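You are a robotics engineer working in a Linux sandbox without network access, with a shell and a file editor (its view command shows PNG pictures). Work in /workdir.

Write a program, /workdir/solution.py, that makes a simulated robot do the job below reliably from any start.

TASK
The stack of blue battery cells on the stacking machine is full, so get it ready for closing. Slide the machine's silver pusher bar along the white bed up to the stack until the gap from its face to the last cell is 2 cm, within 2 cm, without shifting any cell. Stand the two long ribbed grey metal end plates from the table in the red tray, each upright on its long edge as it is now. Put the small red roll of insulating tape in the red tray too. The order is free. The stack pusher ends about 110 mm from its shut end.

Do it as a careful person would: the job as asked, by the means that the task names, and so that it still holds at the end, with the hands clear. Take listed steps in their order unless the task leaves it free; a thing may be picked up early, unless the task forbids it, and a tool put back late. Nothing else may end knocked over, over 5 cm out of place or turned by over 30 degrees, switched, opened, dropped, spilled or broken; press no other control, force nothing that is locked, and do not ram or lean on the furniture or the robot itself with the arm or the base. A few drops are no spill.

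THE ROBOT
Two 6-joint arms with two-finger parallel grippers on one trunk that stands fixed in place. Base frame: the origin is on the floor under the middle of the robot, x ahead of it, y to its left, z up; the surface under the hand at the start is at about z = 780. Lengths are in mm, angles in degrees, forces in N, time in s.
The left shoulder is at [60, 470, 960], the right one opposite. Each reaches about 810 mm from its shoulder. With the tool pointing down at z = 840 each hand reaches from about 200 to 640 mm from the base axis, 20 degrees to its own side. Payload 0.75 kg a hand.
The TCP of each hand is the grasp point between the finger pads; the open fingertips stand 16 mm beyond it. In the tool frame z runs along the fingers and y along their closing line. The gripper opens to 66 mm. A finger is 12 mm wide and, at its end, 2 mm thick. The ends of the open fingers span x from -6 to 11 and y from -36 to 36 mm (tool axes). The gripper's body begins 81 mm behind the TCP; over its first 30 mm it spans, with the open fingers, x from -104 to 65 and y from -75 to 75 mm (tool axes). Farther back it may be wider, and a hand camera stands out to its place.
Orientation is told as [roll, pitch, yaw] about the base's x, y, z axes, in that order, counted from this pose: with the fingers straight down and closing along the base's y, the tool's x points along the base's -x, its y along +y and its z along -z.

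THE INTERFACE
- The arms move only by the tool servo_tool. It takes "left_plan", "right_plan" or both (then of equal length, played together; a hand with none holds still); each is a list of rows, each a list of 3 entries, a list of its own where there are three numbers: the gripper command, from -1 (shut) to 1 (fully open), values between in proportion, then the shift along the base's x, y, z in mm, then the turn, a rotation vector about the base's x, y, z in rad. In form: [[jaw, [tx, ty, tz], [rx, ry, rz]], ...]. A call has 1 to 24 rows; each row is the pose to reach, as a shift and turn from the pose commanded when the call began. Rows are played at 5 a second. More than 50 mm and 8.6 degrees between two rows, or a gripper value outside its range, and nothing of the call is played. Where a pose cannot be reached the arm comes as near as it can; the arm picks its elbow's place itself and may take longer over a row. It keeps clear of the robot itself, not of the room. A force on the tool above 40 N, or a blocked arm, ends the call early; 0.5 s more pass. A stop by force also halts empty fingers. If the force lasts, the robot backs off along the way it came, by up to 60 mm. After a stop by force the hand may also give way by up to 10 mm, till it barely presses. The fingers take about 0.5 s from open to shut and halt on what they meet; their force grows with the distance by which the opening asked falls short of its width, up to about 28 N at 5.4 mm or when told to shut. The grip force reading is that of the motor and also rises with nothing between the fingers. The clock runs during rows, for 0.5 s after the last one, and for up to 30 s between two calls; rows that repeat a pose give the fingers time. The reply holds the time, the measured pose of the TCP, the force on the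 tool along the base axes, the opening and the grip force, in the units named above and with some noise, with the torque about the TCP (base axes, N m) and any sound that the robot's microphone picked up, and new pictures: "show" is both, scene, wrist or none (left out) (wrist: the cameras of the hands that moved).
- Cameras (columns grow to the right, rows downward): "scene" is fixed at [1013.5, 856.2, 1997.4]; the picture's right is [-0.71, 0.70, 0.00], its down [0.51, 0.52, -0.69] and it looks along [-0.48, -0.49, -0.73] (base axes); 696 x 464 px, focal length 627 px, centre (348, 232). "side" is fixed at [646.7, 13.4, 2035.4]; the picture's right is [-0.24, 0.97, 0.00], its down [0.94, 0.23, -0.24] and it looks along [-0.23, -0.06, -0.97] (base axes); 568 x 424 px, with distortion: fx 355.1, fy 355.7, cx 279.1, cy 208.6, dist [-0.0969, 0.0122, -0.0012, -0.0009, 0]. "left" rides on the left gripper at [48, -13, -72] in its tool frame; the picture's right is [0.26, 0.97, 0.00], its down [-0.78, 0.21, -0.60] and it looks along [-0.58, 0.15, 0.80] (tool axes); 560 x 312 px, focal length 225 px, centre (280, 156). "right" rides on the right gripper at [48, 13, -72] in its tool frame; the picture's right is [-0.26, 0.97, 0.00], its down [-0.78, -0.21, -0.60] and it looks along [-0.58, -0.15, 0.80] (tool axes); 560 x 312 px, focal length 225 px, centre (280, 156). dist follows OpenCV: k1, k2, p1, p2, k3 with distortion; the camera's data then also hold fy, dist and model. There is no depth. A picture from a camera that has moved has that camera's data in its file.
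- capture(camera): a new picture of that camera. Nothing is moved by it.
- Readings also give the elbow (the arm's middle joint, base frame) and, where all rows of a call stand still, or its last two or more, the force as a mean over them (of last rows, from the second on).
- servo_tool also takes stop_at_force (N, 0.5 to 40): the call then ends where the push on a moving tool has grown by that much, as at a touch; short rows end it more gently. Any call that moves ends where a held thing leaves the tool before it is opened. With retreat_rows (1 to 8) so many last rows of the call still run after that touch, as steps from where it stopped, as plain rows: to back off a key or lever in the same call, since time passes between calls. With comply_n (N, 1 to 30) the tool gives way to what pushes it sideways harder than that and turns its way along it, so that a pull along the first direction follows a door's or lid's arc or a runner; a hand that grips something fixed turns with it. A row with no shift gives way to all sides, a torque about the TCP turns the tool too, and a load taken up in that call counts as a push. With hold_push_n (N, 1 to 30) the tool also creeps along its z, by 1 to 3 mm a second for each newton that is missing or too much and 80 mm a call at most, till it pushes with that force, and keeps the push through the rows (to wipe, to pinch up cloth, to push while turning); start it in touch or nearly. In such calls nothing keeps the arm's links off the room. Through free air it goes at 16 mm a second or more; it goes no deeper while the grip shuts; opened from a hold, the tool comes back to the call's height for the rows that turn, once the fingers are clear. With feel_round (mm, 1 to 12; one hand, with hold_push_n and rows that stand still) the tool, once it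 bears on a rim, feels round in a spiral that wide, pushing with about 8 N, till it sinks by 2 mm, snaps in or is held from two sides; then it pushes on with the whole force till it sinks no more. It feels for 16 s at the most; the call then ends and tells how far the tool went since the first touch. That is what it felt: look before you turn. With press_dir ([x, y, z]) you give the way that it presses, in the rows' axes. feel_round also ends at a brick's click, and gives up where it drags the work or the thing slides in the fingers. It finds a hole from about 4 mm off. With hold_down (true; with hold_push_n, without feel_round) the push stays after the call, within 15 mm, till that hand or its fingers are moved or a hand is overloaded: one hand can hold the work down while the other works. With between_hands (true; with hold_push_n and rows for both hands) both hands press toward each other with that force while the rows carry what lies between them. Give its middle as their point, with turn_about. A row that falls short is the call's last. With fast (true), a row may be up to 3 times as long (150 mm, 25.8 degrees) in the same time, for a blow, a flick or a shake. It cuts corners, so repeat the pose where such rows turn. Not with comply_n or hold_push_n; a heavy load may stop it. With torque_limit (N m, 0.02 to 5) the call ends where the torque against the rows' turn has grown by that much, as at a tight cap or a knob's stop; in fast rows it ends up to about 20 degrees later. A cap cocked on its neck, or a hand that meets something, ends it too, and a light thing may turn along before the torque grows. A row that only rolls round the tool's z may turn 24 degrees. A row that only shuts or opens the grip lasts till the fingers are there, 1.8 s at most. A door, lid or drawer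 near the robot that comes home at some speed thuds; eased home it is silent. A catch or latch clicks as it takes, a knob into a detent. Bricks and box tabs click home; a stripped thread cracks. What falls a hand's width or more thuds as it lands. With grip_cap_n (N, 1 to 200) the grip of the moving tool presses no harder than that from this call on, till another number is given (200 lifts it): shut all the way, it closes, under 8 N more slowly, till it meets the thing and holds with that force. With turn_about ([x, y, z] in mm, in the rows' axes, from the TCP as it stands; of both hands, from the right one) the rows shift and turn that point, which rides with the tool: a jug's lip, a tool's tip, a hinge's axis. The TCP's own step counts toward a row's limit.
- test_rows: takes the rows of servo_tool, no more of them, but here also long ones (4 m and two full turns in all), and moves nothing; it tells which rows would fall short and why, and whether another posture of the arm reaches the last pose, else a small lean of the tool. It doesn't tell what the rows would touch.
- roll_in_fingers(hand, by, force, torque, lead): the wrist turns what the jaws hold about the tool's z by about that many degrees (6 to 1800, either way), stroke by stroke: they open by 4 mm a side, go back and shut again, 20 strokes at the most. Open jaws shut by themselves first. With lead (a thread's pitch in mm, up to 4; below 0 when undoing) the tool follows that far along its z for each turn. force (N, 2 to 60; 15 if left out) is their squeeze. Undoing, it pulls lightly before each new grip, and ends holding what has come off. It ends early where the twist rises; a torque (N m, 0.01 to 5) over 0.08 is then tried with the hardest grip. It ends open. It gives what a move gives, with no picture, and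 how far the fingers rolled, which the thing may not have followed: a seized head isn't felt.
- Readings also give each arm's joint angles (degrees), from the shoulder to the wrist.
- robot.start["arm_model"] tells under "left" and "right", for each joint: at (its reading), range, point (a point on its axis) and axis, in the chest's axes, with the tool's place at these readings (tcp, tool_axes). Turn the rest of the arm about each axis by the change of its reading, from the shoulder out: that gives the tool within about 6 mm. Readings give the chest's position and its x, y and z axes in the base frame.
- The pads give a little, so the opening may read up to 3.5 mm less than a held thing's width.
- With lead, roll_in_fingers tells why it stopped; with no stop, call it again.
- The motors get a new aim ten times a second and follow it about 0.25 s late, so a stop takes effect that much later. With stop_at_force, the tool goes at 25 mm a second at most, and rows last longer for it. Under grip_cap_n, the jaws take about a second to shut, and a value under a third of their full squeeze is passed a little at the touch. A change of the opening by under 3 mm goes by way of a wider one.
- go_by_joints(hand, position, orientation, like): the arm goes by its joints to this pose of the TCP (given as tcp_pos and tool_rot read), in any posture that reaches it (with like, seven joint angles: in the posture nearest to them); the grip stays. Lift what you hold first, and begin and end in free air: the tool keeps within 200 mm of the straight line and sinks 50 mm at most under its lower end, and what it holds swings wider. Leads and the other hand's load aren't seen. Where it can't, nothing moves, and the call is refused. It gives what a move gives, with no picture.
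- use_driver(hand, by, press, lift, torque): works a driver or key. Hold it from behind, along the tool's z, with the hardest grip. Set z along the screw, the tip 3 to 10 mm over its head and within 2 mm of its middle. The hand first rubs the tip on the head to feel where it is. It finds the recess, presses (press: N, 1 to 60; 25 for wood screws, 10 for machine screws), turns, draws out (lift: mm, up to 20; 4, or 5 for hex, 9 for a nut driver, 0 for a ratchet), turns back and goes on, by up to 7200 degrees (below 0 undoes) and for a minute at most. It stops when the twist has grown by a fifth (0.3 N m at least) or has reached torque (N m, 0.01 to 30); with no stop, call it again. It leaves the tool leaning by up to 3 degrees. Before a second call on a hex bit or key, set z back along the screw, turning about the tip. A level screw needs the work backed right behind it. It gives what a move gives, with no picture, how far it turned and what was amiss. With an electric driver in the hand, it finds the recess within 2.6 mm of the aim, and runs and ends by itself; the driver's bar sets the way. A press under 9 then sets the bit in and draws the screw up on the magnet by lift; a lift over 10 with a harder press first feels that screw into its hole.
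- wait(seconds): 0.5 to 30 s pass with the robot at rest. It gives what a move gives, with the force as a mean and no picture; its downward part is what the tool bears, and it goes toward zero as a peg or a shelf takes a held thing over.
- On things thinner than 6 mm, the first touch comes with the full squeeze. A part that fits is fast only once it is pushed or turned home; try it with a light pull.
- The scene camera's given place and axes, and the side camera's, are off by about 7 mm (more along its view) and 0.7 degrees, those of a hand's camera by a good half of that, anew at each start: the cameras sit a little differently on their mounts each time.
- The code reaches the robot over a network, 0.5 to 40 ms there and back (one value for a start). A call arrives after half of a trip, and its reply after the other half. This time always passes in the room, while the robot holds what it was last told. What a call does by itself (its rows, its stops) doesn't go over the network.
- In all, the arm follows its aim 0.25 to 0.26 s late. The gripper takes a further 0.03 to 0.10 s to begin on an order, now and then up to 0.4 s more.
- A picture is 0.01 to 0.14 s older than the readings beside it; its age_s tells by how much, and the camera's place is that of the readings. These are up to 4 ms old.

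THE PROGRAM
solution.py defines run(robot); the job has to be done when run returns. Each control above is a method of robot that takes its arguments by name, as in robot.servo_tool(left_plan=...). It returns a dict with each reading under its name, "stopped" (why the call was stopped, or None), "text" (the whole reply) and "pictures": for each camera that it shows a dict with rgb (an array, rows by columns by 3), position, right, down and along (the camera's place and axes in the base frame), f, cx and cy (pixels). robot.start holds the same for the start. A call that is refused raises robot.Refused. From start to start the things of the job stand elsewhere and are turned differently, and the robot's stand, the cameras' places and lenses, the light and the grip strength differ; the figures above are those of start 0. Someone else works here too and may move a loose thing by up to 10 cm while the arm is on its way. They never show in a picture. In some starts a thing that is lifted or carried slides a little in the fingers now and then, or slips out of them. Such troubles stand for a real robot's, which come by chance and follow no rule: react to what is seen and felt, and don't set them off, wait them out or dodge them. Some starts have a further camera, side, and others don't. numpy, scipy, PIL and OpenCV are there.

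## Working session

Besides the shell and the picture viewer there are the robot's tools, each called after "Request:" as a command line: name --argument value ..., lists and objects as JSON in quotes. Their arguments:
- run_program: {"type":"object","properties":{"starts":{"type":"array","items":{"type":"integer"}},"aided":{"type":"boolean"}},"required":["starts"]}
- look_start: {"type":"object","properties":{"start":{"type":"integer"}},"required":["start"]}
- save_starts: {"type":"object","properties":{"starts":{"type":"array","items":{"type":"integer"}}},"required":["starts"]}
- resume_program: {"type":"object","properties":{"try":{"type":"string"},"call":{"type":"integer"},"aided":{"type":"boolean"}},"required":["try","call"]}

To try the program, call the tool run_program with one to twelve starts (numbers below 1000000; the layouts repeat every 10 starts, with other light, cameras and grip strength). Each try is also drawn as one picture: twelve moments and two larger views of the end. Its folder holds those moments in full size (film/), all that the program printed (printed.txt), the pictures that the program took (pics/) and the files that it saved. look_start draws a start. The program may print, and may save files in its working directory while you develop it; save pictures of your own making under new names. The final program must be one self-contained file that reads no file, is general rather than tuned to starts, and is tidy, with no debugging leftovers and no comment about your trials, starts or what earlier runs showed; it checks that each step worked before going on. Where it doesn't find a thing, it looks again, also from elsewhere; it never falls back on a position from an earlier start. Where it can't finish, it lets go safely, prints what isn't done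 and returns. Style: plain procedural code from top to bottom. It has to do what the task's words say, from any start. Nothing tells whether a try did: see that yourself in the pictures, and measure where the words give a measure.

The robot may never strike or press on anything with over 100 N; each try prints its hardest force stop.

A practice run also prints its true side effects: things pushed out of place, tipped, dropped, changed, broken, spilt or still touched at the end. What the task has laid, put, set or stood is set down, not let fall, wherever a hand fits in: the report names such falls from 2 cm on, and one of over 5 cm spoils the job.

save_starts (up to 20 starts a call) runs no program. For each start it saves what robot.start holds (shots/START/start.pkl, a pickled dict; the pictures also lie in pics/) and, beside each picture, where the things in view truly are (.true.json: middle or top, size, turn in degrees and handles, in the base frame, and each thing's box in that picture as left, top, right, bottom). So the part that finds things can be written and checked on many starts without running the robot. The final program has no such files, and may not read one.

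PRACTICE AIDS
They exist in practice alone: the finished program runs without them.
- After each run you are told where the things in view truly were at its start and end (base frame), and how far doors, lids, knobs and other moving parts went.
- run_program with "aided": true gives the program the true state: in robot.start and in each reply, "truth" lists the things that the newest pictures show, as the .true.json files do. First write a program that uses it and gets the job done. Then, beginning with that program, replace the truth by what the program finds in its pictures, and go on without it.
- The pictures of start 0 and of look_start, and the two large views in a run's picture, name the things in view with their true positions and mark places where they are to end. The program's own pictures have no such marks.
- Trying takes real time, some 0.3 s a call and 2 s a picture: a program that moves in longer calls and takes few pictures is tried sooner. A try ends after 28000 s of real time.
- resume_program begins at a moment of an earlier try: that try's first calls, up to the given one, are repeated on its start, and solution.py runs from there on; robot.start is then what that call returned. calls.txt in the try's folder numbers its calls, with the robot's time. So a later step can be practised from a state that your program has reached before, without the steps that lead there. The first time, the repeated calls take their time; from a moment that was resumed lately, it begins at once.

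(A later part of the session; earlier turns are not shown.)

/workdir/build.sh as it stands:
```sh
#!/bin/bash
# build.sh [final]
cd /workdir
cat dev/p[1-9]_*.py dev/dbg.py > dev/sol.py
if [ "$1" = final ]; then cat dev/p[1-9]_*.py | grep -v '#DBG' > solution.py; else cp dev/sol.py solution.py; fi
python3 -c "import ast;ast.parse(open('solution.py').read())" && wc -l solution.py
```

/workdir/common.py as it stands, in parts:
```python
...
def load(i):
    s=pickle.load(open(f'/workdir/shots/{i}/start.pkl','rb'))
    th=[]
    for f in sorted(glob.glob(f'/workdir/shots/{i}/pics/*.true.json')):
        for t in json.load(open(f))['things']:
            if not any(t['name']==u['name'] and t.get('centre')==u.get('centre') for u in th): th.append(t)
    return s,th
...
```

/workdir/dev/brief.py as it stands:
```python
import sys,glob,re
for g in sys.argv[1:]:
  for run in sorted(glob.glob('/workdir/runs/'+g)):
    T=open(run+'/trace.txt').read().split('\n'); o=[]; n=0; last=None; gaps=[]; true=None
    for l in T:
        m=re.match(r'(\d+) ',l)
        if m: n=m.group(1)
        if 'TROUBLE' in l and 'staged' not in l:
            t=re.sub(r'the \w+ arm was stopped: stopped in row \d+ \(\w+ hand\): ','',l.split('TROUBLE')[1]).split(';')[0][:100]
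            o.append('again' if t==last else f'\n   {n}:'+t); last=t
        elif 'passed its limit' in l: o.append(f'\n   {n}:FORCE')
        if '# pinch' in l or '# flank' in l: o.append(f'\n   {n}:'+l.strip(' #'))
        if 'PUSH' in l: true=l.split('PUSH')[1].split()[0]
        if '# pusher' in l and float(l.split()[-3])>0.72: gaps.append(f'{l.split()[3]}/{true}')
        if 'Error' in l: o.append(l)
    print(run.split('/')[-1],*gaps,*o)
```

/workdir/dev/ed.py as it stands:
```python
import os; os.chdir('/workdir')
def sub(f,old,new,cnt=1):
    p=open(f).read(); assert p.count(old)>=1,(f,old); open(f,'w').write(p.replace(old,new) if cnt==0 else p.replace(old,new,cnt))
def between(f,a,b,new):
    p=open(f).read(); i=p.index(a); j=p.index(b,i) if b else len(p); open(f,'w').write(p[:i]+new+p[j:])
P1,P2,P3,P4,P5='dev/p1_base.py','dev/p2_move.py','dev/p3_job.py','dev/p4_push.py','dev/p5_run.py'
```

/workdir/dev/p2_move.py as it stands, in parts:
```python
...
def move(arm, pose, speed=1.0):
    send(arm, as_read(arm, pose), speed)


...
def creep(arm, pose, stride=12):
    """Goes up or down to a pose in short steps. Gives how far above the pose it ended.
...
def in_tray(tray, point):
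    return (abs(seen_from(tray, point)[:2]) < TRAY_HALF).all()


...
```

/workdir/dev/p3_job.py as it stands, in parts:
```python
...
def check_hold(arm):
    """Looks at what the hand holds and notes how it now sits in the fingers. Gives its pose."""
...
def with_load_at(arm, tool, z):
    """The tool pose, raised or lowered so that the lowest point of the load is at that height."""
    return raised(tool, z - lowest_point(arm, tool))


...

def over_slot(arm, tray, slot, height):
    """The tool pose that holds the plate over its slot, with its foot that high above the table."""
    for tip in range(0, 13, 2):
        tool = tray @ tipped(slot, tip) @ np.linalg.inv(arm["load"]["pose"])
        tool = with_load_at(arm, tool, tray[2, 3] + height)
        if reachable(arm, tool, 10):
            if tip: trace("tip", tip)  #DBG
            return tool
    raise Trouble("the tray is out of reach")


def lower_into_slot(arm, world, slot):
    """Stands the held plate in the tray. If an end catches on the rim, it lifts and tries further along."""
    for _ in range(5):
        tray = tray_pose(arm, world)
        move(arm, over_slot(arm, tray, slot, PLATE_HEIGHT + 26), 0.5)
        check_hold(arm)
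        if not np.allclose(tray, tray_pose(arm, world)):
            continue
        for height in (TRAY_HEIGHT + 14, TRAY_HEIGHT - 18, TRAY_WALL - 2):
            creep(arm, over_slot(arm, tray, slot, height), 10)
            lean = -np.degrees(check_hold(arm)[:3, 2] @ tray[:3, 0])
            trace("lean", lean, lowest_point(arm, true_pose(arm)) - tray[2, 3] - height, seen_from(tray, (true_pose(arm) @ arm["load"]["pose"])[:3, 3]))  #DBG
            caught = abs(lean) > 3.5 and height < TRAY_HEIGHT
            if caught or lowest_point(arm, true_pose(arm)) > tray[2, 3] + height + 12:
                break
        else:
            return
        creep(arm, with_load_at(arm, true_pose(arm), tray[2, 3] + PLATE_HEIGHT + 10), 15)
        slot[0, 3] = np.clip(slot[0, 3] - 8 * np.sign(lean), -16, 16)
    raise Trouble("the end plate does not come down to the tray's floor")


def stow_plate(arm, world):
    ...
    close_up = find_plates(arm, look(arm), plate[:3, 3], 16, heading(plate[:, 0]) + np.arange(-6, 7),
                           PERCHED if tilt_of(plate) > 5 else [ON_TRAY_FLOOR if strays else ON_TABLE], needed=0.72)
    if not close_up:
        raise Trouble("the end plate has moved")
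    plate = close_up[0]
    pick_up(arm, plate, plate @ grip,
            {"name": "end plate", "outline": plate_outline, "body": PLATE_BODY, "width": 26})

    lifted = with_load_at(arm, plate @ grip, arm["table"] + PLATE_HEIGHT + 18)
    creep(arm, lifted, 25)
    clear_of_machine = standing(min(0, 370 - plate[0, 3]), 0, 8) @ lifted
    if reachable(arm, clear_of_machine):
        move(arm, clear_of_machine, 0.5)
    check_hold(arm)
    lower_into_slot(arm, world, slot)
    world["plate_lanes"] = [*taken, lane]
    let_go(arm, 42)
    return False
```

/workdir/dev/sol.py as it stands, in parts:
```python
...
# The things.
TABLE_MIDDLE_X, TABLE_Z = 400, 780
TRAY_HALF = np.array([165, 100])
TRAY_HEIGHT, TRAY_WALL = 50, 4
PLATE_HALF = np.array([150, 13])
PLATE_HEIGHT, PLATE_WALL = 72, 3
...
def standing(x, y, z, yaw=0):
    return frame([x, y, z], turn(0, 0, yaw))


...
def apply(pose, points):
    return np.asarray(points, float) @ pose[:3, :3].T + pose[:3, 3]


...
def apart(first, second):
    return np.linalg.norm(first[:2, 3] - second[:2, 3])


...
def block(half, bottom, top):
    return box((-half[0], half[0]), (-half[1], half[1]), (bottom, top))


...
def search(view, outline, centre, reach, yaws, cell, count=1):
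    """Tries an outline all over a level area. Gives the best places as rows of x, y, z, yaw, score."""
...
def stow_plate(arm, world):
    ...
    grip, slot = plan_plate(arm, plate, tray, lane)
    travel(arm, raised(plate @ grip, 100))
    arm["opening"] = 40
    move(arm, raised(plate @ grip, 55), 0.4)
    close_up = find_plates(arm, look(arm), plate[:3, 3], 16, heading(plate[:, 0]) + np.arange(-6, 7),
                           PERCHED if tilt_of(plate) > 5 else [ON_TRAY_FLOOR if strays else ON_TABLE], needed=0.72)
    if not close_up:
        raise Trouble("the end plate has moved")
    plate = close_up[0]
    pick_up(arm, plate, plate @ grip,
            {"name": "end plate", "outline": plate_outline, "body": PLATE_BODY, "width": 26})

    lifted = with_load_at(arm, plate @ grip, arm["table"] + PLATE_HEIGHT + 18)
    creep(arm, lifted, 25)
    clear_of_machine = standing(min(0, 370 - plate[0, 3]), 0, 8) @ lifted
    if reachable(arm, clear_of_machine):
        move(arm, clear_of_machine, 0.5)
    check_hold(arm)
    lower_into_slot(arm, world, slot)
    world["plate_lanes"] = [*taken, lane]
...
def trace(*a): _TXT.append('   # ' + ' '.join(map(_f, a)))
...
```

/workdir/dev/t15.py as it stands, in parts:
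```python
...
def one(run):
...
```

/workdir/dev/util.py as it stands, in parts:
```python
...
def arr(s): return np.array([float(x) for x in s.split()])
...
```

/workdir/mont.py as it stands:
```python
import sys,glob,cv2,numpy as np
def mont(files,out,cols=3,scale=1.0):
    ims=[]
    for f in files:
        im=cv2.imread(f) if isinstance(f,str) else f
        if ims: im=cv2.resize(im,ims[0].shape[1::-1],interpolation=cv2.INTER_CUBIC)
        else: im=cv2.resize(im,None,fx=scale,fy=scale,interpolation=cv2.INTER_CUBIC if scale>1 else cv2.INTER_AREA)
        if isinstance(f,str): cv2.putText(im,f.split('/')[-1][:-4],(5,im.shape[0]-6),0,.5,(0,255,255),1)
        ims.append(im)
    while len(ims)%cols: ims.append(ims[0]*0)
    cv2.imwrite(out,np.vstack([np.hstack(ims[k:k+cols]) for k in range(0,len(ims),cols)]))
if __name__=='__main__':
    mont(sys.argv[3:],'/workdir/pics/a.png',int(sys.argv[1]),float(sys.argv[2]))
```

```bash
cd /workdir/dev; python3 - <<'EOF'
from ed import *
sub(P3,'''    plate = close_up[0]
''','''    plate = close_up[0]
    # Where a plate fell and still stands is the last place to seek a toppled one.
    arm["drops"].sort(key=lambda fell: apart(fell, plate) < 35)
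''')
EOF
grep -n 'drops' p*.py; ../build.sh
```

```text
p2_move.py:8:           "skew": np.zeros(3), "mount": None, "scene_offset": None, "table": None, "load": None, "drops": []}
p3_job.py:64:        arm["drops"].insert(0, standing(*lost[:2, 3], arm["table"], heading(lost[:, 0])))
p3_job.py:164:    for share, fell in itertools.product((1, 0), arm["drops"]):
p3_job.py:210:    arm["drops"].insert(0, foot)
p3_job.py:232:    for fell in arm["drops"]:
p3_job.py:334:    arm["drops"].sort(key=lambda fell: apart(fell, plate) < 35)
1159 solution.py
```

Request:
run_program --starts '[1203]' --aided true

```text
start 1203: the program ran to its end; ended at 783 s after 460 calls; force stops 0; side effects: end plate tipped; end plate on the floor; end plate was dropped, not set down; ribbed end plate was let fall 79 cm into its place; picture: runs/034_start1203/film.png
truly, at the start (base frame, mm): stack pusher middle [788.0, 301.0, 899.0], slid to -150.0 (shut 90.0, open -500.0); ribbed end plate middle [283.0, 400.0, 816.0], turned 0.0 degrees; reject tray middle [393.0, 94.0, 805.0], turned -171.0 degrees; ribbed end plate middle [441.0, 383.0, 816.0], turned -140.0 degrees; insulating tape middle [361.0, -123.0, 789.0], turned -130.0 degrees; stack press button middle [560.0, -485.0, 832.0], slid to -0.0 (shut 0.0, open 5.0); pusher back button middle [560.0, -430.0, 832.0], slid to -0.0 (shut 0.0, open 5.0); cell call button middle [560.0, -540.0, 832.0], slid to -0.0 (shut 0.0, open 5.0); clamp switch middle [560.0, -608.0, 838.0], turned to -45.0 degrees (shut -45.0, open 45.0)
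truly, at the end (base frame, mm): stack pusher middle [788.0, 167.0, 899.0], slid to -16.2 (shut 90.0, open -500.0); ribbed end plate middle [83.0, 295.0, 40.0], turned -103.0 degrees; reject tray middle [393.0, 94.0, 805.0], turned -171.0 degrees; ribbed end plate middle [391.0, 104.0, 820.0], turned -82.0 degrees; insulating tape middle [352.0, 32.0, 793.0], turned -93.0 degrees; busbar middle [425.0, 563.0, 787.0], turned -87.0 degrees; busbar middle [473.0, 563.0, 787.0], turned -91.0 degrees; pusher back button middle [560.0, -430.0, 832.0], slid to -0.0 (shut 0.0, open 5.0); busbar middle [425.0, 619.0, 787.0], turned -93.0 degrees; stack press button middle [560.0, -485.0, 832.0], slid to -0.0 (shut 0.0, open 5.0); busbar tray middle [450.0, 620.0, 790.0], turned -90.0 degrees; cell call button middle [560.0, -540.0, 832.0], slid to -0.0 (shut 0.0, open 5.0); busbar middle [473.0, 619.0, 787.0], turned -94.0 degrees; busbar middle [425.0, 675.0, 787.0], turned -94.0 degrees; clamp switch middle [560.0, -608.0, 838.0], turned to -45.0 degrees (shut -45.0, open 45.0); busbar middle [473.0, 675.0, 787.0], turned -89.0 degrees
truly, parts that move: stack pusher slides from 90 (shut) to -500 (open) mm: -150 at the start, -150.1 to -16.2 on the way, -16.2 at the end; stack press button slides from 0 (shut) to 5 (open) mm: -0 at the start, -0 to -0 on the way, -0 at the end; pusher back button slides from 0 (shut) to 5 (open) mm: -0 at the start, -0 to -0 on the way, -0 at the end; cell call button slides from 0 (shut) to 5 (open) mm: -0 at the start, -0 to -0 on the way, -0 at the end; clamp switch turns from -45 (shut) to 45 (open) degrees: -45 at the start, -45 to -45 on the way, -45 at the end; hold-down clamp slides from 0 (shut) to 10 (open) mm: -0 at the start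, -0 to -0 on the way, -0 at the end
Not done: standing the end plates in the tray (an end plate is not found).
```

```bash
cd /workdir/dev; python3 brief.py '034_*' | sed 's/\/None//g'; cat ../runs/034_*/printed.txt
```

```text
034_start1203 152.6/-150.0 82.4/-81.5 18.1/-16.2 
   146: stow_plate the held thing left the tool 
   165:flank [520.0 511.4 779.3 92.0] 0.43 
   168:flank [478.0 561.4 779.3 92.0] 0.46 
   170:flank [370.0 333.4 779.3 4.0] 0.23 
   172:flank [280.0 329.4 779.3 90.0] 0.46 
   172: stow_plate an end plate is not found 
   191:flank [520.0 513.4 779.3 92.0] 0.43 
   194:flank [476.0 619.4 779.3 92.0] 0.45 
   196:flank [484.0 353.4 779.3 96.0] 0.25 
   198:flank [364.0 347.4 779.3 82.0] 0.28 again 
   217:flank [520.0 511.4 779.3 92.0] 0.43 
   220:flank [476.0 619.4 779.3 92.0] 0.46 
   222:flank [484.0 351.4 779.3 92.0] 0.24 
   224:flank [368.0 347.4 779.3 82.0] 0.26 again 
   243:flank [512.0 511.4 779.3 90.0] 0.43 
   246:flank [476.0 563.4 779.3 92.0] 0.50 
   248:flank [368.0 339.4 779.3 0.00] 0.23 
   250:flank [280.0 333.4 779.3 90.0] 0.43 again 
   269:flank [520.0 511.4 779.3 92.0] 0.43 
   272:flank [474.0 623.4 779.3 92.0] 0.48 
   274:flank [502.0 399.4 779.3 80.0] 0.23 
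   276:flank [396.0 519.4 779.3 92.0] 0.33 again 
   295:flank [518.0 509.4 779.3 92.0] 0.42 
   298:flank [478.0 561.4 779.3 92.0] 0.47 
   300:flank [280.0 427.4 779.3 96.0] 0.23 
   302:flank [502.0 459.4 779.3 82.0] 0.31 again 
   321:flank [518.0 511.4 779.3 90.0] 0.42 
   324:flank [476.0 563.4 779.3 92.0] 0.47 
   326:flank [484.0 349.4 779.3 92.0] 0.23 
   328:flank [430.0 359.4 779.3 84.0] 0.26 again 
   347:flank [520.0 507.4 779.3 92.0] 0.42 
   350:flank [476.0 565.4 779.3 90.0] 0.47 
   352:flank [280.0 427.4 779.3 96.0] 0.23 
   354:flank [504.0 461.4 779.3 84.0] 0.32 again 
   373:flank [520.0 511.4 779.3 92.0] 0.43 
   376:flank [474.0 623.4 779.3 92.0] 0.47 
   378:flank [484.0 349.4 779.3 96.0] 0.22 
   380:flank [370.0 345.4 779.3 80.0] 0.27 again 
   399:flank [520.0 511.4 779.3 92.0] 0.43 
   402:flank [478.0 563.4 779.3 92.0] 0.46 
   404:flank [370.0 333.4 779.3 4.0] 0.23 
   406:flank [280.0 329.4 779.3 90.0] 0.44 again
Not done: standing the end plates in the tray (an end plate is not found).
```

```bash
cd /workdir/dev; awk '/^13[0-9] l/{f=1} /^150 /{f=0} f' ../runs/034_start1203/trace.txt | grep -v 'capture\|# tape' | sed 's/the commanded pose is now the measured one//' | cut -c1-220; cat > t50.py <<'EOF'
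from util import *
import os
for f in sorted(glob.glob('/workdir/runs/0*/trace.txt')):
    T=open(f).read().split('\n'); grip=None; lift=None
    for k,l in enumerate(T):
        m=re.match(r'^(\d+) ([lr]) t(\d+) d\[(.*?)\] p\[(.*?)\] r\[(.*?)\] F\[(.*?)\] o(\S+)',l)
        if not m or m.group(2)!='l': continue
        p=arr(m.group(5)); o=float(m.group(8)); t=int(m.group(3))
        if 24<o<28 and grip is None: grip=(t,p)
        if 'held thing left' in l and grip and p[0]<600:
            print(f.split('/')[-2],m.group(1),'dt',t-grip[0],'from',grip[1].round(),'d',(p-grip[1]).round(),'cmd',m.group(4),re.search(r'row \d+',l).group(0))
        if not 24<o<28: grip=None
EOF
python3 t50.py
```

```text
130 l t139 d[0 0 0] p[279.6 390.5 895.2] r[2.8 -1.3 -82.9] F[0 2 7] o39.6 PIC TRUE plate [283.0, 400.0, 816.0] 0.0 0
   # plate? [280.8 394.1 779.3 -89.0 0.63] [281.1 395.7 779.8 -88.9 0.47 -0.17 -0.00] 0.96 0.67 0.00
   # plate? [281.8 379.1 779.3 -90.0 0.40] [281.1 387.7 779.5 -88.9 -0.12 0.01 -0.00] 0.67 0.68 0.00
131 l t140 d[2 3 -12.0] p[280.8 393 883.8] r[2.8 -1.3 -83.2] F[ 1 -2  8] o39.6
132 l t141 d[0 1 -12.0] p[280.9 394.3 871.3] r[2.8 -1.3 -83.2] F[ 0 -2  8] o39.6
133 l t142 d[0 -1 -12.0] p[280.6 394.2 859.2] r[2.8 -1.3 -83.2] F[0 0 8] o39.6
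134 l t143 d[1 -0 -11.0] p[282 393.9 847.7] r[2.9 -1.3 -83.1] F[2 1 8] o39.6
135 l t144 d[-1 -0 -12.0] p[281 394 835.5] r[2.8 -1.3 -83.1] F[1 2 8] o39.6
136 l t145 d[0 0 0] p[281.3 393.5 835.0] r[2.8 -1.5 -83.2] F[ 1 -1 12] o25.9
137 l t146 d[0 0 0] p[281.4 393.5 835.0] r[2.8 -1.5 -83.2] F[ 2 -1 12] o25.9 PIC TRUE plate [282.0, 400.0, 816.0] 0.0 1
   # hold [1.3 -0.83 -1.4 -0.17 -0.23 -0.07] 0.94 1
   # held at [280.7 396.4 816.7] -88.97 0.47
138 l t146 d[-0 0 8.0] p[277 394.7 835.2] r[1.6 -1.1 -82.9] F[  6  -2 -14] o25.9
139 l t148 d[4 -1 16.0] p[277.6 395.1 848.0] r[0.80 -0.50 -83.0] F[  0   0 -17] o25.9
140 l t148 d[4 -1 3.0] p[281.9 393.5 852.1] r[1.1 -0.60 -83.0] F[ -1   1 -15] o25.9
141 l t149 d[-1 0 -1.0] p[282.4 393.3 852.4] r[1.2 -0.60 -83.0] F[  1   1 -11] o25.9
142 l t150 d[-1 0 -2.0] p[282.4 393.2 852.5] r[1.2 -0.60 -83.0] F[10 -1 -7] o25.9
143 l t150 d[0 0 0] p[282.4 393.2 852.4] r[1.2 -0.60 -83.0] F[11 -2 -8] o25.9 PIC TRUE plate [283.0, 400.0, 833.0] 0.0 1
   # hold [0.29 0.22 -0.06 0.05 -0.32 -0.05] 0.92 1
   # held at [281.4 396.5 834.3] -88.74 1.54
144 l t152 d[-1 1 24.0] p[278.5 394.3 871.7] r[0.80 -0.50 -83.0] F[  3   0 -17] o25.9
145 l t153 d[3 -1 29.0] p[283.1 393.1 901.6] r[1.3 -0.70 -83.0] F[  2  -2 -11] o0.0
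146 l t154 d[-2 1 23.0] p[284.3 392.4 912.8] r[1.8 -1 -83.1] F[-1 -2  6] o0.0 !heard: thud  !stopped in row 3 (left hand): the held thing left the tool; 
   # TROUBLE stow_plate the left arm was stopped: stopped in row 3 (left hand): the held thing left the tool; 
148 l t158 d[33 -323 141.0] p[317.9 72.1 1045.7] r[-0.30 12.9 15.1] F[-13  17  -9] o65.4
149 l t159 d[0 0 0] p[318.3 71.7 1046.1] r[-0.40 13 15.1] F[-14  18  -9] o65.4 PIC TRUE plate [391.0, 104.0, 820.0] -82.0 0
015_start409 84 dt 13 from [353. 350. 835.] d [  17. -144.   94.] cmd 43 -315 2.0 row 11
015_start413 81 dt 8 from [442. 378. 834.] d [ 4. -1. 61.] cmd -2 1 19.0 row 3
016_start503 110 dt 8 from [444. 378. 835.] d [ 3. -1. 63.] cmd -2 1 24.0 row 3
033_start1202 97 dt 13 from [335. 412. 835.] d [  -4. -163.   95.] cmd -1 -345 -2.0 row 11
```

View /workdir/runs/034_start1203/film.png

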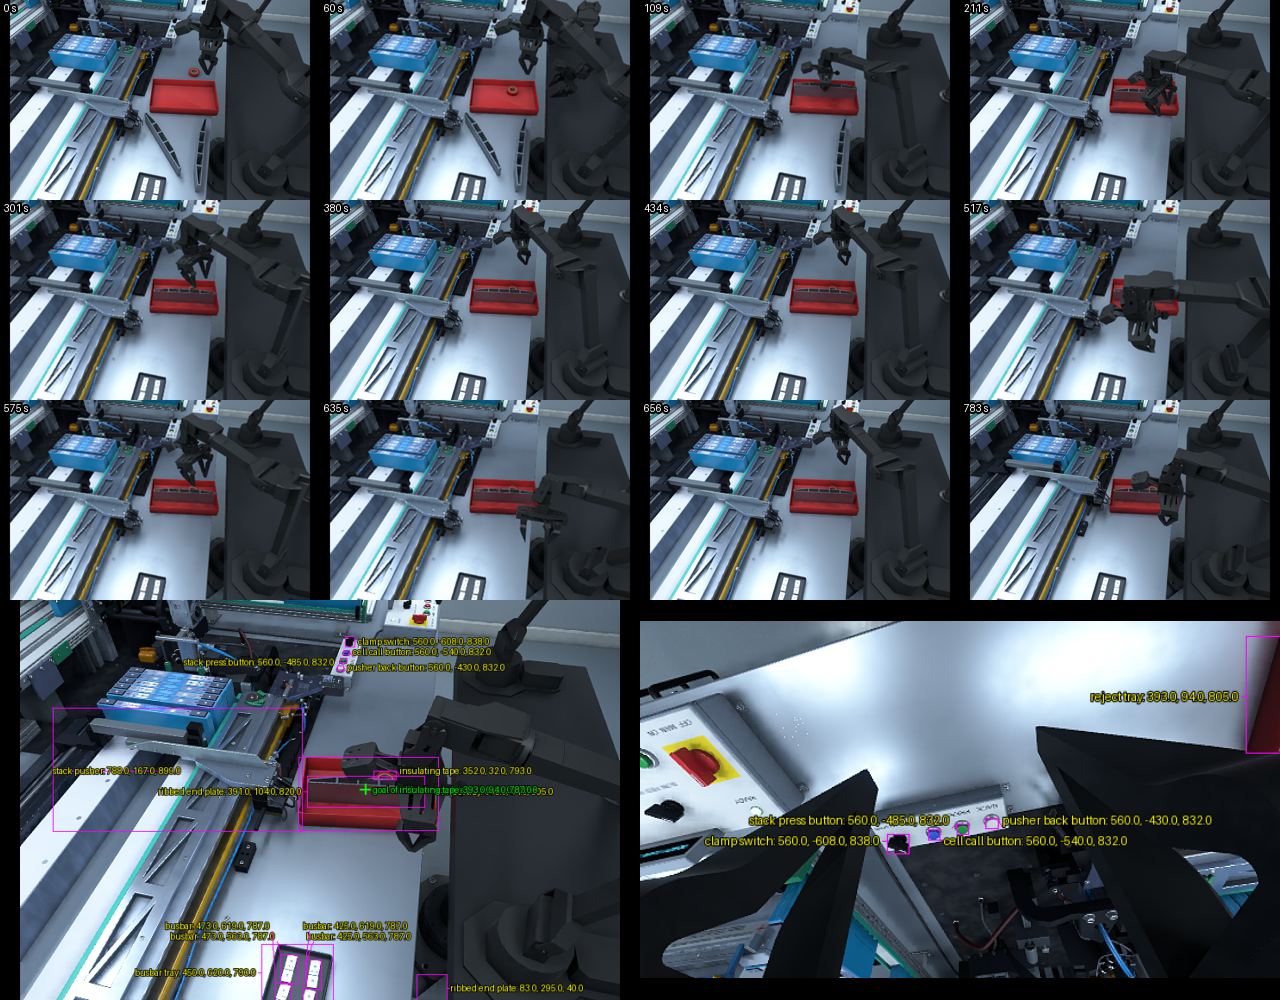

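```bash
cd /workdir/dev; cat > t50.py <<'EOF'
from util import *
import os
n=0
for f in sorted(glob.glob('/workdir/runs/0*/trace.txt')):
    T=open(f).read().split('\n'); grip=None; prev=None
    for k,l in enumerate(T):
        m=re.match(r'^(\d+) ([lr]) t(\d+) d\[(.*?)\] p\[(.*?)\] r\[(.*?)\] F\[(.*?)\] o(\S+)',l)
        if not m or m.group(2)!='l': continue
        p=arr(m.group(5)); o=float(m.group(8)); t=int(m.group(3))
        if 24<o<28 and grip is None and p[2]<870: grip=(t,p); n+=1
        if o<20 and grip and p[0]<600:
            top='toppled' if any('flank' in x for x in T[k:k+400]) else ''
            print(f.split('/')[-2],m.group(1),'from',grip[1].round()[:2],'between',(prev-grip[1]).round(),(p-grip[1]).round(),top)
        if not 24<o<28: grip=None
        prev=p
print(n)
EOF
python3 t50.py
```

```text
010_start28 153 from [276. 424.] between [ 0. -1. 39.] [ 3. -1. 65.] 
015_start398 78 from [355. 397.] between [ 1. -0. 15.] [ 2. -0. 36.] 
015_start409 84 from [353. 350.] between [-4.  1. 92.] [  17. -144.   94.] 
015_start413 81 from [442. 378.] between [ 3. -1. 46.] [ 4. -1. 61.] 
016_start500 116 from [351. 395.] between [-3.  2. 92.] [  17. -117.   97.] 
016_start500 154 from [273. 419.] between [-1. -1. 96.] [  84. -199.   97.] 
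016_start501 190 from [353. 398.] between [-3. -0. 94.] [ -16. -320.   96.] 
016_start501 227 from [281. 398.] between [ -3.  -4. 100.] [ 13. -96. 104.] 
016_start502 116 from [335. 413.] between [-1. -1. 95.] [  -4. -191.   98.] 
016_start502 155 from [283. 396.] between [-3.  1. 96.] [  51. -328.   96.] 
016_start503 110 from [444. 378.] between [ 1. -1. 41.] [ 3. -1. 63.] 
016_start503 135 from [441. 380.] between [ 1. -1. 38.] [ 4. -2. 69.] 
016_start503 166 from [449. 376.] between [ 1.  0. 89.] [-78.  -0.  94.] 
016_start503 204 from [281. 393.] between [-2.  1. 98.] [ 14. -41. 106.] 
016_start503 245 from [275. 396.] between [ 1.  0. 90.] [ 33. -83.  97.] 
016_start503 276 from [286. 346.] between [ 1. -1. 39.] [ 3. -1. 68.] 
016_start504 147 from [384. 393.] between [-15.   2.  91.] [   5. -113.  100.] 
016_start504 188 from [307. 428.] between [ 1. -1. 94.] [  36. -108.   99.] 
016_start504 226 from [323. 376.] between [ 1. -3. 92.] [ 36. -99.  98.] 
016_start506 197 from [352. 406.] between [-2.  0. 92.] [   8. -164.   98.] 
016_start506 236 from [273. 449.] between [-1. -0. 99.] [  87. -323.   98.] 
016_start508 187 from [355. 397.] between [-2.  1. 90.] [  23. -258.   96.] 
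016_start508 226 from [277. 422.] between [ -1.  -1. 101.] [ 108. -355.   98.] 
016_start509 119 from [353. 350.] between [-3.  2. 93.] [  40. -314.   95.] 
016_start509 162 from [273. 383.] between [ -4.  -1. 114.] [  43. -129.  120.] 
016_start509 205 from [290. 326.] between [-1. -0. 95.] [ 106. -286.   94.] 
017_start500 87 from [351. 396.] between [-1. -0. 92.] [  8. -70.  97.] toppled
017_start500 120 from [352. 350.] between [ 0. -2. 91.] [ 13. -58.  98.] toppled
017_start502 88 from [334. 412.] between [-3.  0. 95.] [ -5. -74.  99.] 
017_start502 128 from [328. 382.] between [ 0. -0. 92.] [   5. -117.   99.] 
017_start504 118 from [383. 394.] between [-16.   0.  92.] [-12. -34. 101.] toppled
017_start504 152 from [345. 392.] between [ 2. -0. 93.] [ 16. -56.  99.] toppled
017_start506 88 from [353. 406.] between [-5.  0. 93.] [   3. -117.  100.] toppled
033_start1202 97 from [335. 412.] between [-2.  1. 95.] [  -4. -163.   95.] 
033_start1203 94 from [443. 378.] between [ 2. -1. 66.] [ 2. -1. 95.] toppled
033_start1203 128 from [281. 393.] between [ 0.  0. 15.] [ 2. -1. 40.] toppled
034_start1203 145 from [281. 394.] between [-3.  1. 37.] [ 2. -0. 67.] toppled
267
```

```bash
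cd /workdir/dev; python3 - <<'EOF'
from ed import *
between(P3,'\n    lifted = with_load_at(arm, plate @ grip','    lower_into_slot(arm, world, slot)','''    lift_plate(arm, plate, tray, len(stowed + plates) == 2)
''')
sub(P3,'def over_slot(','''def lift_plate(arm, plate, tray, both_found):
    """Lifts the held plate over the table's middle. Near the table's edge it stays low, where the way is free."""
    tool, to_middle = arm["load"]["home"], standing(CARRY_X - plate[0, 3], 0, 0)
    way = np.vstack([apply(pose, block(PLATE_HALF + 12, 0, 0)) for pose in (plate, to_middle @ plate)])
    if both_found and plate[0, 3] < CARRY_X and not any(in_tray(tray, point) for point in way):
        creep(arm, with_load_at(arm, tool, arm["table"] + 28), 25)
        tool, to_middle = to_middle @ tool, np.eye(4)
        move(arm, with_load_at(arm, tool, arm["table"] + 36), 0.3)
    creep(arm, with_load_at(arm, tool, arm["table"] + PLATE_HEIGHT + 18), 25)
    move(arm, with_load_at(arm, to_middle @ tool, arm["table"] + PLATE_HEIGHT + 26), 0.5)
    check_hold(arm)


def over_slot(''')
sub(P1,'TABLE_MIDDLE_X, TABLE_Z = 400, 780','TABLE_MIDDLE_X, TABLE_Z = 400, 780\nCARRY_X = 385')
EOF
grep -n -A8 'def stow_plate' p3_job.py | head -3; python3 - <<'EOF'
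import json,glob
for f in sorted(glob.glob('/workdir/shots/*/pics/*scene*.true.json'))[:40]:
    d=json.load(open(f)); d=d if isinstance(d,list) else d.get('things',d)
    for u in d:
        if 'busbar tray' in u['name']: print(u); raise SystemExit
EOF
grep -A12 'held at' ../runs/033_start1206/trace.txt | grep '^[0-9]* l' | sed -n 1,14p | cut -c1-100
```

```text
319:def stow_plate(arm, world):
320-    """One try at standing one more plate in the tray. Tells whether both had been set down there already."""
321-    tray, view = survey_tray(arm, world)
{'name': 'busbar tray', 'centre': [450.0, 620.0, 790.0], 'size': [190.0, 110.0, 20.0], 'yaw': -90.0, 'tilt': 0, 'foot_top_z': [780.0, 800.0], 'box': [418, 96, 475, 153]}
68 l t70 d[-0 0 8.0] p[347.6 405.3 835.5] r[-2.7 -2.3 -84.4] F[  4   0 -10] o25.9
69 l t71 d[4 0 16.0] p[344.4 405.4 842.6] r[-4.4 -1.8 -84.5] F[ -2   0 -17] o25.9
70 l t72 d[7 0 9.0] p[351.6 405.5 851.1] r[-4.5 -1.8 -84.5] F[ -2  -1 -17] o25.9
71 l t73 d[0 0 0] p[352.1 405.8 851.5] r[-4.4 -1.8 -84.4] F[ -2   0 -16] o25.9 PIC
72 l t74 d[-0 -0 25.0] p[353.4 406.1 875.2] r[-4.5 -1.8 -84.7] F[ -1   0 -16] o25.9
73 l t76 d[-2 -1 26.0] p[353.2 406.3 901.1] r[-4.5 -1.8 -84.5] F[  0   1 -17] o25.9
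74 l t77 d[-2 -1 25.0] p[352 405.2 926.1] r[-4.5 -1.8 -84.5] F[  1   0 -16] o25.9
75 l t78 d[-8 3 -4.0] p[349.5 406.2 927.3] r[-3.9 -2 -84.5] F[17 -4 -4] o25.9
76 l t78 d[0 0 0] p[349.2 406.5 927.2] r[-3.9 -2 -84.5] F[16 -4 -5] o25.9 PIC
78 l t84 d[23 -344 -1.0] p[371.4 65.6 926.8] r[-1.1 2 -6.0] F[-16  21  -8] o25.9
79 l t84 d[0 0 0] p[371.6 65.1 926.8] r[-1.1 2 -6.0] F[-16  22  -7] o25.9 PIC
81 l t86 d[3 -4 -9.0] p[373.4 62.5 917.0] r[-0.70 2.3 -5.9] F[-15  19  -7] o25.9
82 l t86 d[2 -2 -9.0] p[375.6 59.8 910.9] r[-1.1 2 -5.9] F[-7  8 -1] o25.9
83 l t87 d[-1 1 -12.0] p[376.4 59.2 901.5] r[-1.4 1.6 -5.9] F[ 2 -4  3] o25.9
```

```bash
cd /workdir; cat build.sh; wc -l dev/p*.py; cat dev/p1_base.py
```

```text
#!/bin/bash
# build.sh [final]
cd /workdir
cat dev/p[1-9]_*.py dev/dbg.py > dev/sol.py
if [ "$1" = final ]; then cat dev/p[1-9]_*.py | grep -v '#DBG' > solution.py; else cp dev/sol.py solution.py; fi
python3 -c "import ast;ast.parse(open('solution.py').read())" && wc -l solution.py
  323 dev/p1_base.py
  329 dev/p2_move.py
  356 dev/p3_job.py
   88 dev/p4_push.py
   29 dev/p5_run.py
 1125 total
"""Puts the tape and both end plates in the red tray and slides the pusher up to the cell stack.

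Things are found by fitting their known outlines to the edges in a picture. Lengths are in mm,
angles in degrees, and poses are 4 x 4 matrices in the base frame. The frame of a thing lies in
the middle of its foot, with x along its length.
"""
import functools
import itertools

import cv2
import numpy as np
from scipy.spatial.transform import Rotation

# The robot.
TOOL_DOWN = np.diag([-1.0, 1.0, -1.0])
LEFT_SHOULDER = np.array([60, 470, 0])  # from the chest
UPPER_ARM, FOREARM, WRIST_TO_TCP = 306, 300, 200
FULL_OPENING, EASIEST_YAW = 66, -45

# The things.
TABLE_MIDDLE_X, TABLE_Z = 400, 780
CARRY_X = 385
TRAY_HALF = np.array([165, 100])
TRAY_HEIGHT, TRAY_WALL = 50, 4
PLATE_HALF = np.array([150, 13])
PLATE_HEIGHT, PLATE_WALL = 72, 3
TAPE_RADIUS, TAPE_CORE, TAPE_HEIGHT = 31, 21, 19
TAPE_LANE, FIRST_PLATE_LANE, LANE_WIDTH = -52, 10, 56

# The machine. The stack's frame lies at the foot of the last cell's face, the pusher's at its own.
MACHINE_FRONT_X, BED_HEIGHT = 575, 94
PUSHER_FIN = np.array([-294, 79, 82])
WANTED_GAP = 20
FIN_PLAY, LONGEST_STROKE = 3, 70


class Trouble(Exception):
    """A step did not work."""


# ---------------------------------------------------------------- geometry

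def turn(*rotation_vector):
    return Rotation.from_rotvec(rotation_vector, degrees=True).as_matrix()


def frame(position, axes):
    pose = np.eye(4)
    pose[:3, :3], pose[:3, 3] = axes, position
    return pose


def standing(x, y, z, yaw=0):
    return frame([x, y, z], turn(0, 0, yaw))


def tool_at(position, roll, pitch, yaw):
    axes = Rotation.from_euler("xyz", [roll, pitch, yaw], degrees=True).as_matrix()
    return frame(position, axes @ TOOL_DOWN)


def about(pivot, axes):
    return frame(pivot - axes @ pivot, axes)


def raised(pose, height):
    return standing(0, 0, height) @ pose


def apply(pose, points):
    return np.asarray(points, float) @ pose[:3, :3].T + pose[:3, 3]


def seen_from(pose, points):
    return (np.asarray(points, float) - pose[:3, 3]) @ pose[:3, :3]


def heading(vector):
    return np.degrees(np.arctan2(vector[1], vector[0]))


def wrap(angle, period=360):
    return (angle + period / 2) % period - period / 2


def tilt_of(pose):
    return np.degrees(np.arccos(np.clip(pose[2, 2], -1, 1)))


def apart(first, second):
    return np.linalg.norm(first[:2, 3] - second[:2, 3])


def box(xs, ys, zs):
    return np.array(list(itertools.product(xs, ys, zs)), float)


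def block(half, bottom, top):
    return box((-half[0], half[0]), (-half[1], half[1]), (bottom, top))


def ring(radius, z):
    angles = np.linspace(0, 2 * np.pi, 36, endpoint=False)
    return np.column_stack([radius * np.cos(angles), radius * np.sin(angles), np.full(36, z)])


PLATE_BODY = block(PLATE_HALF, 0, PLATE_HEIGHT)
TAPE_BODY = np.vstack([ring(TAPE_RADIUS, 0), ring(TAPE_RADIUS, TAPE_HEIGHT)])

# How a plate may stand: on the table, in the tray, or with one end up on the tray's rim.
ON_TABLE, ON_TRAY_FLOOR = standing(0, 0, 0), standing(0, 0, TRAY_WALL)
PERCHED = [about(np.array([end * PLATE_HALF[0], 0, 0]), turn(0, end * slope, 0))
           for end in (-1, 1) for slope in (10, 13, 16, 19)]


# ---------------------------------------------------------------- outlines
# An outline gives, for each colour channel, short pieces of edge in the thing's frame as a camera
# at `eye` sees them. In the picture, the channel is stronger to the right of each piece.

def chain(corners, spacing):
    pieces = []
    for start, end in zip(corners[:-1], corners[1:]):
        count = max(1, round(np.linalg.norm(np.subtract(end, start)) / spacing))
        line = np.linspace(start, end, count + 1)
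        pieces += zip(line[:-1], line[1:])
    return np.array(pieces)


def loop(corners, spacing):
    return chain([*corners, corners[0]], spacing)


def silhouette(corners, eye, spacing):
    flat = (corners - eye)[:, :2] / (eye[2] - corners[:, 2:])
    order = cv2.convexHull(flat.astype(np.float32), clockwise=True, returnPoints=False)
    return loop(corners[order.ravel()], spacing)


def tray_outline(eye):
    return {"red": silhouette(block(TRAY_HALF, 3, TRAY_HEIGHT), eye, 8)}


def rim_outline(eye):
    return {"red": silhouette(block(TRAY_HALF, TRAY_HEIGHT, TRAY_HEIGHT), eye, 8)}


def tape_outline(eye):
    """The cardboard core of the tape, which also shows against the red tray."""
    return {"red": loop(ring(TAPE_CORE, TAPE_HEIGHT), 9)}


def whole_tape_outline(eye):
    return {"red": np.vstack([tape_outline(eye)["red"], silhouette(TAPE_BODY, eye, 9)])}


def plate_outline(eye, posture=ON_TABLE):
    """The five dark pockets between the ribs of an end plate."""
    pockets = [(-147, -81.4, -6, 10), (-74.5, -28.5, 10, 10), (-23, 23, 10, 10),
               (28.5, 74.5, 10, 10), (81.4, 147, 10, -6)]
    z = PLATE_HEIGHT
    edges = [loop([(x0, -10, z), (x1, -10, z), (x1, y1, z), (x0, y0, z)], 5) for x0, x1, y0, y1 in pockets]
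    return {"light": apply(posture, np.vstack(edges))}


def flank_outline(eye):
    """The upper side of an end plate that has toppled."""
    return {"faint": silhouette(block((PLATE_HALF[0], PLATE_HEIGHT / 2), 24, 24), eye, 6)}


def stack_outline(eye):
    """The free face of the last blue cell, the cells' ends, and the green strip along the bed."""
    return {"cyan": np.vstack([chain([(-100, 0, 0), (150, 0, 0), (150, 0, 95), (150, -130, 95)], 6),
                               chain([(-146, 0, 95), (-146, -130, 95)], 6),
                               chain([(-159, -130, 29), (-159, 50, 29)], 6)])}


def pusher_outline(eye):
    """The pusher's black pad with its bright bolt, and the edge of the silver bar behind it."""
    bolt = apply(frame([-147, 19.5, 55], turn(0, -50, 0)), ring(6.8, 0)[::-3])
    return {"light": np.vstack([chain([(-146, 7.5, 30), (-146, 7.5, 46)], 2), loop(bolt, 4),
                                chain([(-141, 7.5, 70), (-141, 7.5, 94), (-117, 7.5, 94), (-117, 27, 94)], 4),
                                chain([(120, 32.5, 91), (-40, 32.5, 91)], 16)])}


def finger_outline(eye):
    """The ends of the fully open fingers, in the tool frame."""
    edge = np.array([[-15, 3.7, -20], [-2.3, 0.2, 15], [7.5, 0.2, 15], [7.5, 2, 15], [13.4, 15.5, -15]])
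    edge[:, 1] += FULL_OPENING / 2
    return {"light": np.vstack([chain(edge * [1, -1, 1], 2), chain(edge[::-1], 2)])}


# ---------------------------------------------------------------- pictures

def make_view(picture):
    rgb = cv2.GaussianBlur(picture["rgb"].astype(np.float32), (0, 0), 0.6)
    light, redness = 0.5 * np.log(rgb.mean(2) + 15), (rgb[..., 0] - rgb[..., 1]) / 150
    # Closing the slits between the blue cells leaves only the stack's outer edges.
    channels = {"light": light, "faint": 6 * light, "red": redness,
                "cyan": cv2.morphologyEx(-redness, cv2.MORPH_CLOSE, np.ones((1, 17)))}
    axes = np.column_stack([picture["right"], picture["down"], picture["along"]])
    return dict(picture, channels=channels, pose=frame(picture["position"], axes))


def project(view, points):
    local = seen_from(view["pose"], points)
    depth = np.maximum(local[..., 2], 1.0)
    x, y = local[..., 0] / depth, local[..., 1] / depth
    if view.get("dist") is not None:
        k1, k2, p1, p2, k3 = view["dist"]
        rr = x * x + y * y
        gain = 1 + rr * (k1 + rr * (k2 + rr * k3))
        x, y = (x * gain + 2 * p1 * x * y + p2 * (rr + 2 * x * x),
                y * gain + 2 * p2 * x * y + p1 * (rr + 2 * y * y))
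    pixels = np.stack([view["cx"] + view["f"] * x, view["cy"] + view.get("fy", view["f"]) * y], -1)
    return np.clip(pixels - 0.5, -9999, 9999)


def sample(view, channel, pixels):
    return cv2.remap(view["channels"][channel], pixels.astype(np.float32), None, cv2.INTER_LINEAR,
                     borderValue=np.nan)


def covered_by(view, corners):
    """The part of the picture that a convex body covers."""
    hull = cv2.convexHull(project(view, corners).round().astype(np.int32))
    return cv2.fillConvexPoly(np.zeros(view["rgb"].shape[:2], np.uint8), hull, 1) > 0


def blank_out(view, corners):
    covered = covered_by(view, corners)
    for image in view["channels"].values():
        image[covered] = np.nan


def search(view, outline, centre, reach, yaws, cell, count=1):
    """Tries an outline all over a level area. Gives the best places as rows of x, y, z, yaw, score."""
    eye, centre = view["pose"][:3, 3], np.asarray(centre, float)
    poses = [standing(*centre, yaw) for yaw in yaws]
    shapes = [{channel: apply(pose, edges) for channel, edges in outline(seen_from(pose, eye)).items()}
              for pose in poses]
    level = max(edges[..., 2].max() for edges in shapes[0].values())
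    for shape in shapes:
        for channel, edges in shape.items():
            on_level = eye + (edges - eye) * (level - eye[2]) / (edges[..., 2:] - eye[2])
            shape[channel] = (on_level - centre)[..., :2] / cell
    rim = 2 + int(max(abs(edges).max() for shape in shapes for edges in shape.values()))
    nx, ny = (np.broadcast_to(reach, 2) / cell).astype(int)
    x, y = np.mgrid[-nx - rim:nx + rim + 1, -ny - rim:ny + rim + 1] * cell
    pixels = project(view, np.dstack([centre[0] + x, centre[1] + y, np.full(x.shape, level)]))
    scores = np.zeros((len(yaws), 2 * nx + 1, 2 * ny + 1), np.float32)
    for channel in shapes[0]:
        # Directions are complex numbers. Squaring them makes it all one which side is the lighter.
        power = 2 if channel == "faint" else 1
        dx, dy = np.nan_to_num(np.gradient(cv2.GaussianBlur(sample(view, channel, pixels), (3, 3), 0.6)))
        slope = ((dx + 1j * dy) / np.hypot(np.hypot(dx, dy), 0.03)) ** power
        slope = np.array([slope.real, slope.imag], np.float32)
        for score, shape in zip(scores, shapes):
            along = (shape[channel][:, 1] - shape[channel][:, 0]) @ [1, 1j]
            normals = (-1j * along / (abs(along) + 1e-9)) ** power / len(along) / len(shape)
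            for (i, j), normal in zip(shape[channel].mean(1).round().astype(int) + rim, normals.tolist()):
                window = slope[:, i:i + 2 * nx + 1, j:j + 2 * ny + 1]
                score += normal.real * window[0] + normal.imag * window[1]
    best, found = scores.max(0), []
    for _ in range(count):
        i, j = np.unravel_index(best.argmax(), best.shape)
        found.append([centre[0] + (i - nx) * cell, centre[1] + (j - ny) * cell, centre[2],
                      yaws[scores[:, i, j].argmax()], best[i, j]])
        cv2.circle(best, (int(j), int(i)), int(15 / cell), -1, -1)
    return np.array(found)


def sweep(view, outline, pose, shifts):
    """Tries an outline at shifts from a pose, in that pose's axes. Gives the best shift and its score."""
    (channel, edges), = outline(None).items()
    ends = project(view, apply(pose, edges + shifts[:, None, None]))
    along = ends[:, :, 1] - ends[:, :, 0]
    across = 2.5 * along[..., ::-1] * [-1, 1] / (np.linalg.norm(along, axis=2, keepdims=True) + 1e-9)
    rise = sample(view, channel, ends.mean(2) + across) - sample(view, channel, ends.mean(2) - across)
    scores = np.clip(np.nan_to_num(rise) / 0.3, -1, 1).mean(1)
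    return shifts[scores.argmax()], scores.max()


def find_edges(view, channel, edges, reach):
    """Looks across each piece of edge. Gives the pixel found, the normal, the contrast and if it shows."""
    ends, middle = project(view, edges), project(view, edges.mean(1))
    along = ends[:, 1] - ends[:, 0]
    normals = along[:, ::-1] * [-1, 1] / (np.linalg.norm(along, axis=1, keepdims=True) + 1e-9)
    steps = np.arange(-reach - 1, reach + 1.1, 0.25)
    profile = sample(view, channel, middle[:, None] + steps[:, None] * normals[:, None])
    rise = np.nan_to_num(profile[:, 8:] - profile[:, :-8])
    best = (rise * (1 - 0.5 * (steps[4:-4] / max(reach, 5)) ** 2)).argmax(1)
    return (middle + steps[best + 4, None] * normals, normals, rise.max(1),
            np.isfinite(profile[:, len(steps) // 2]))


def fit(view, outline, place, start, mean, spread, reaches):
    """Adjusts the values, kept near their mean, till the outline at place(values) lies on the edges.

    One more value stands for the pixels by which blur displaces all edges. Gives the values,
    the share of the shown outline that matches, and the share that shows.
    """
    values, mean = np.append(start, 0.0), np.append(mean, 0)
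    prior = np.diag(1 / np.square([*spread, 0.5]))
    for reach in reaches:
        pose = place(values[:-1])
        shape = outline(seen_from(pose, view["pose"][:3, 3]))
        points = np.vstack(list(shape.values())).mean(1)
        measured = [find_edges(view, channel, apply(pose, edges), reach) for channel, edges in shape.items()]
        found, normals, contrast, shown = map(np.concatenate, zip(*measured))
        clear = contrast > 0.045
        for _ in range(3):
            nudged = np.vstack([values, values + 0.01 * np.eye(len(values))])
            pixels = project(view, [apply(place(each[:-1]), points) for each in nudged])
            misses = ((pixels - found) * normals).sum(2) + nudged[:, -1:]
            slopes = (misses[1:] - misses[0]) / 0.01
            weighted = slopes * clear / (1 + (3 * misses[0] / reach) ** 2) ** 2 / (reach / 2) ** 2
            values -= np.linalg.solve(weighted @ slopes.T + prior,
                                      weighted @ misses[0] + prior @ (values - mean))
    matches = clear & shown & (abs(misses[0]) < 1.3)
    dbg_fit(view, found, matches, shown); dbg_fit.bias = values[-1]  #DBG
    return values[:-1], matches.sum() / max(shown.sum(), 1), shown.mean()
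```

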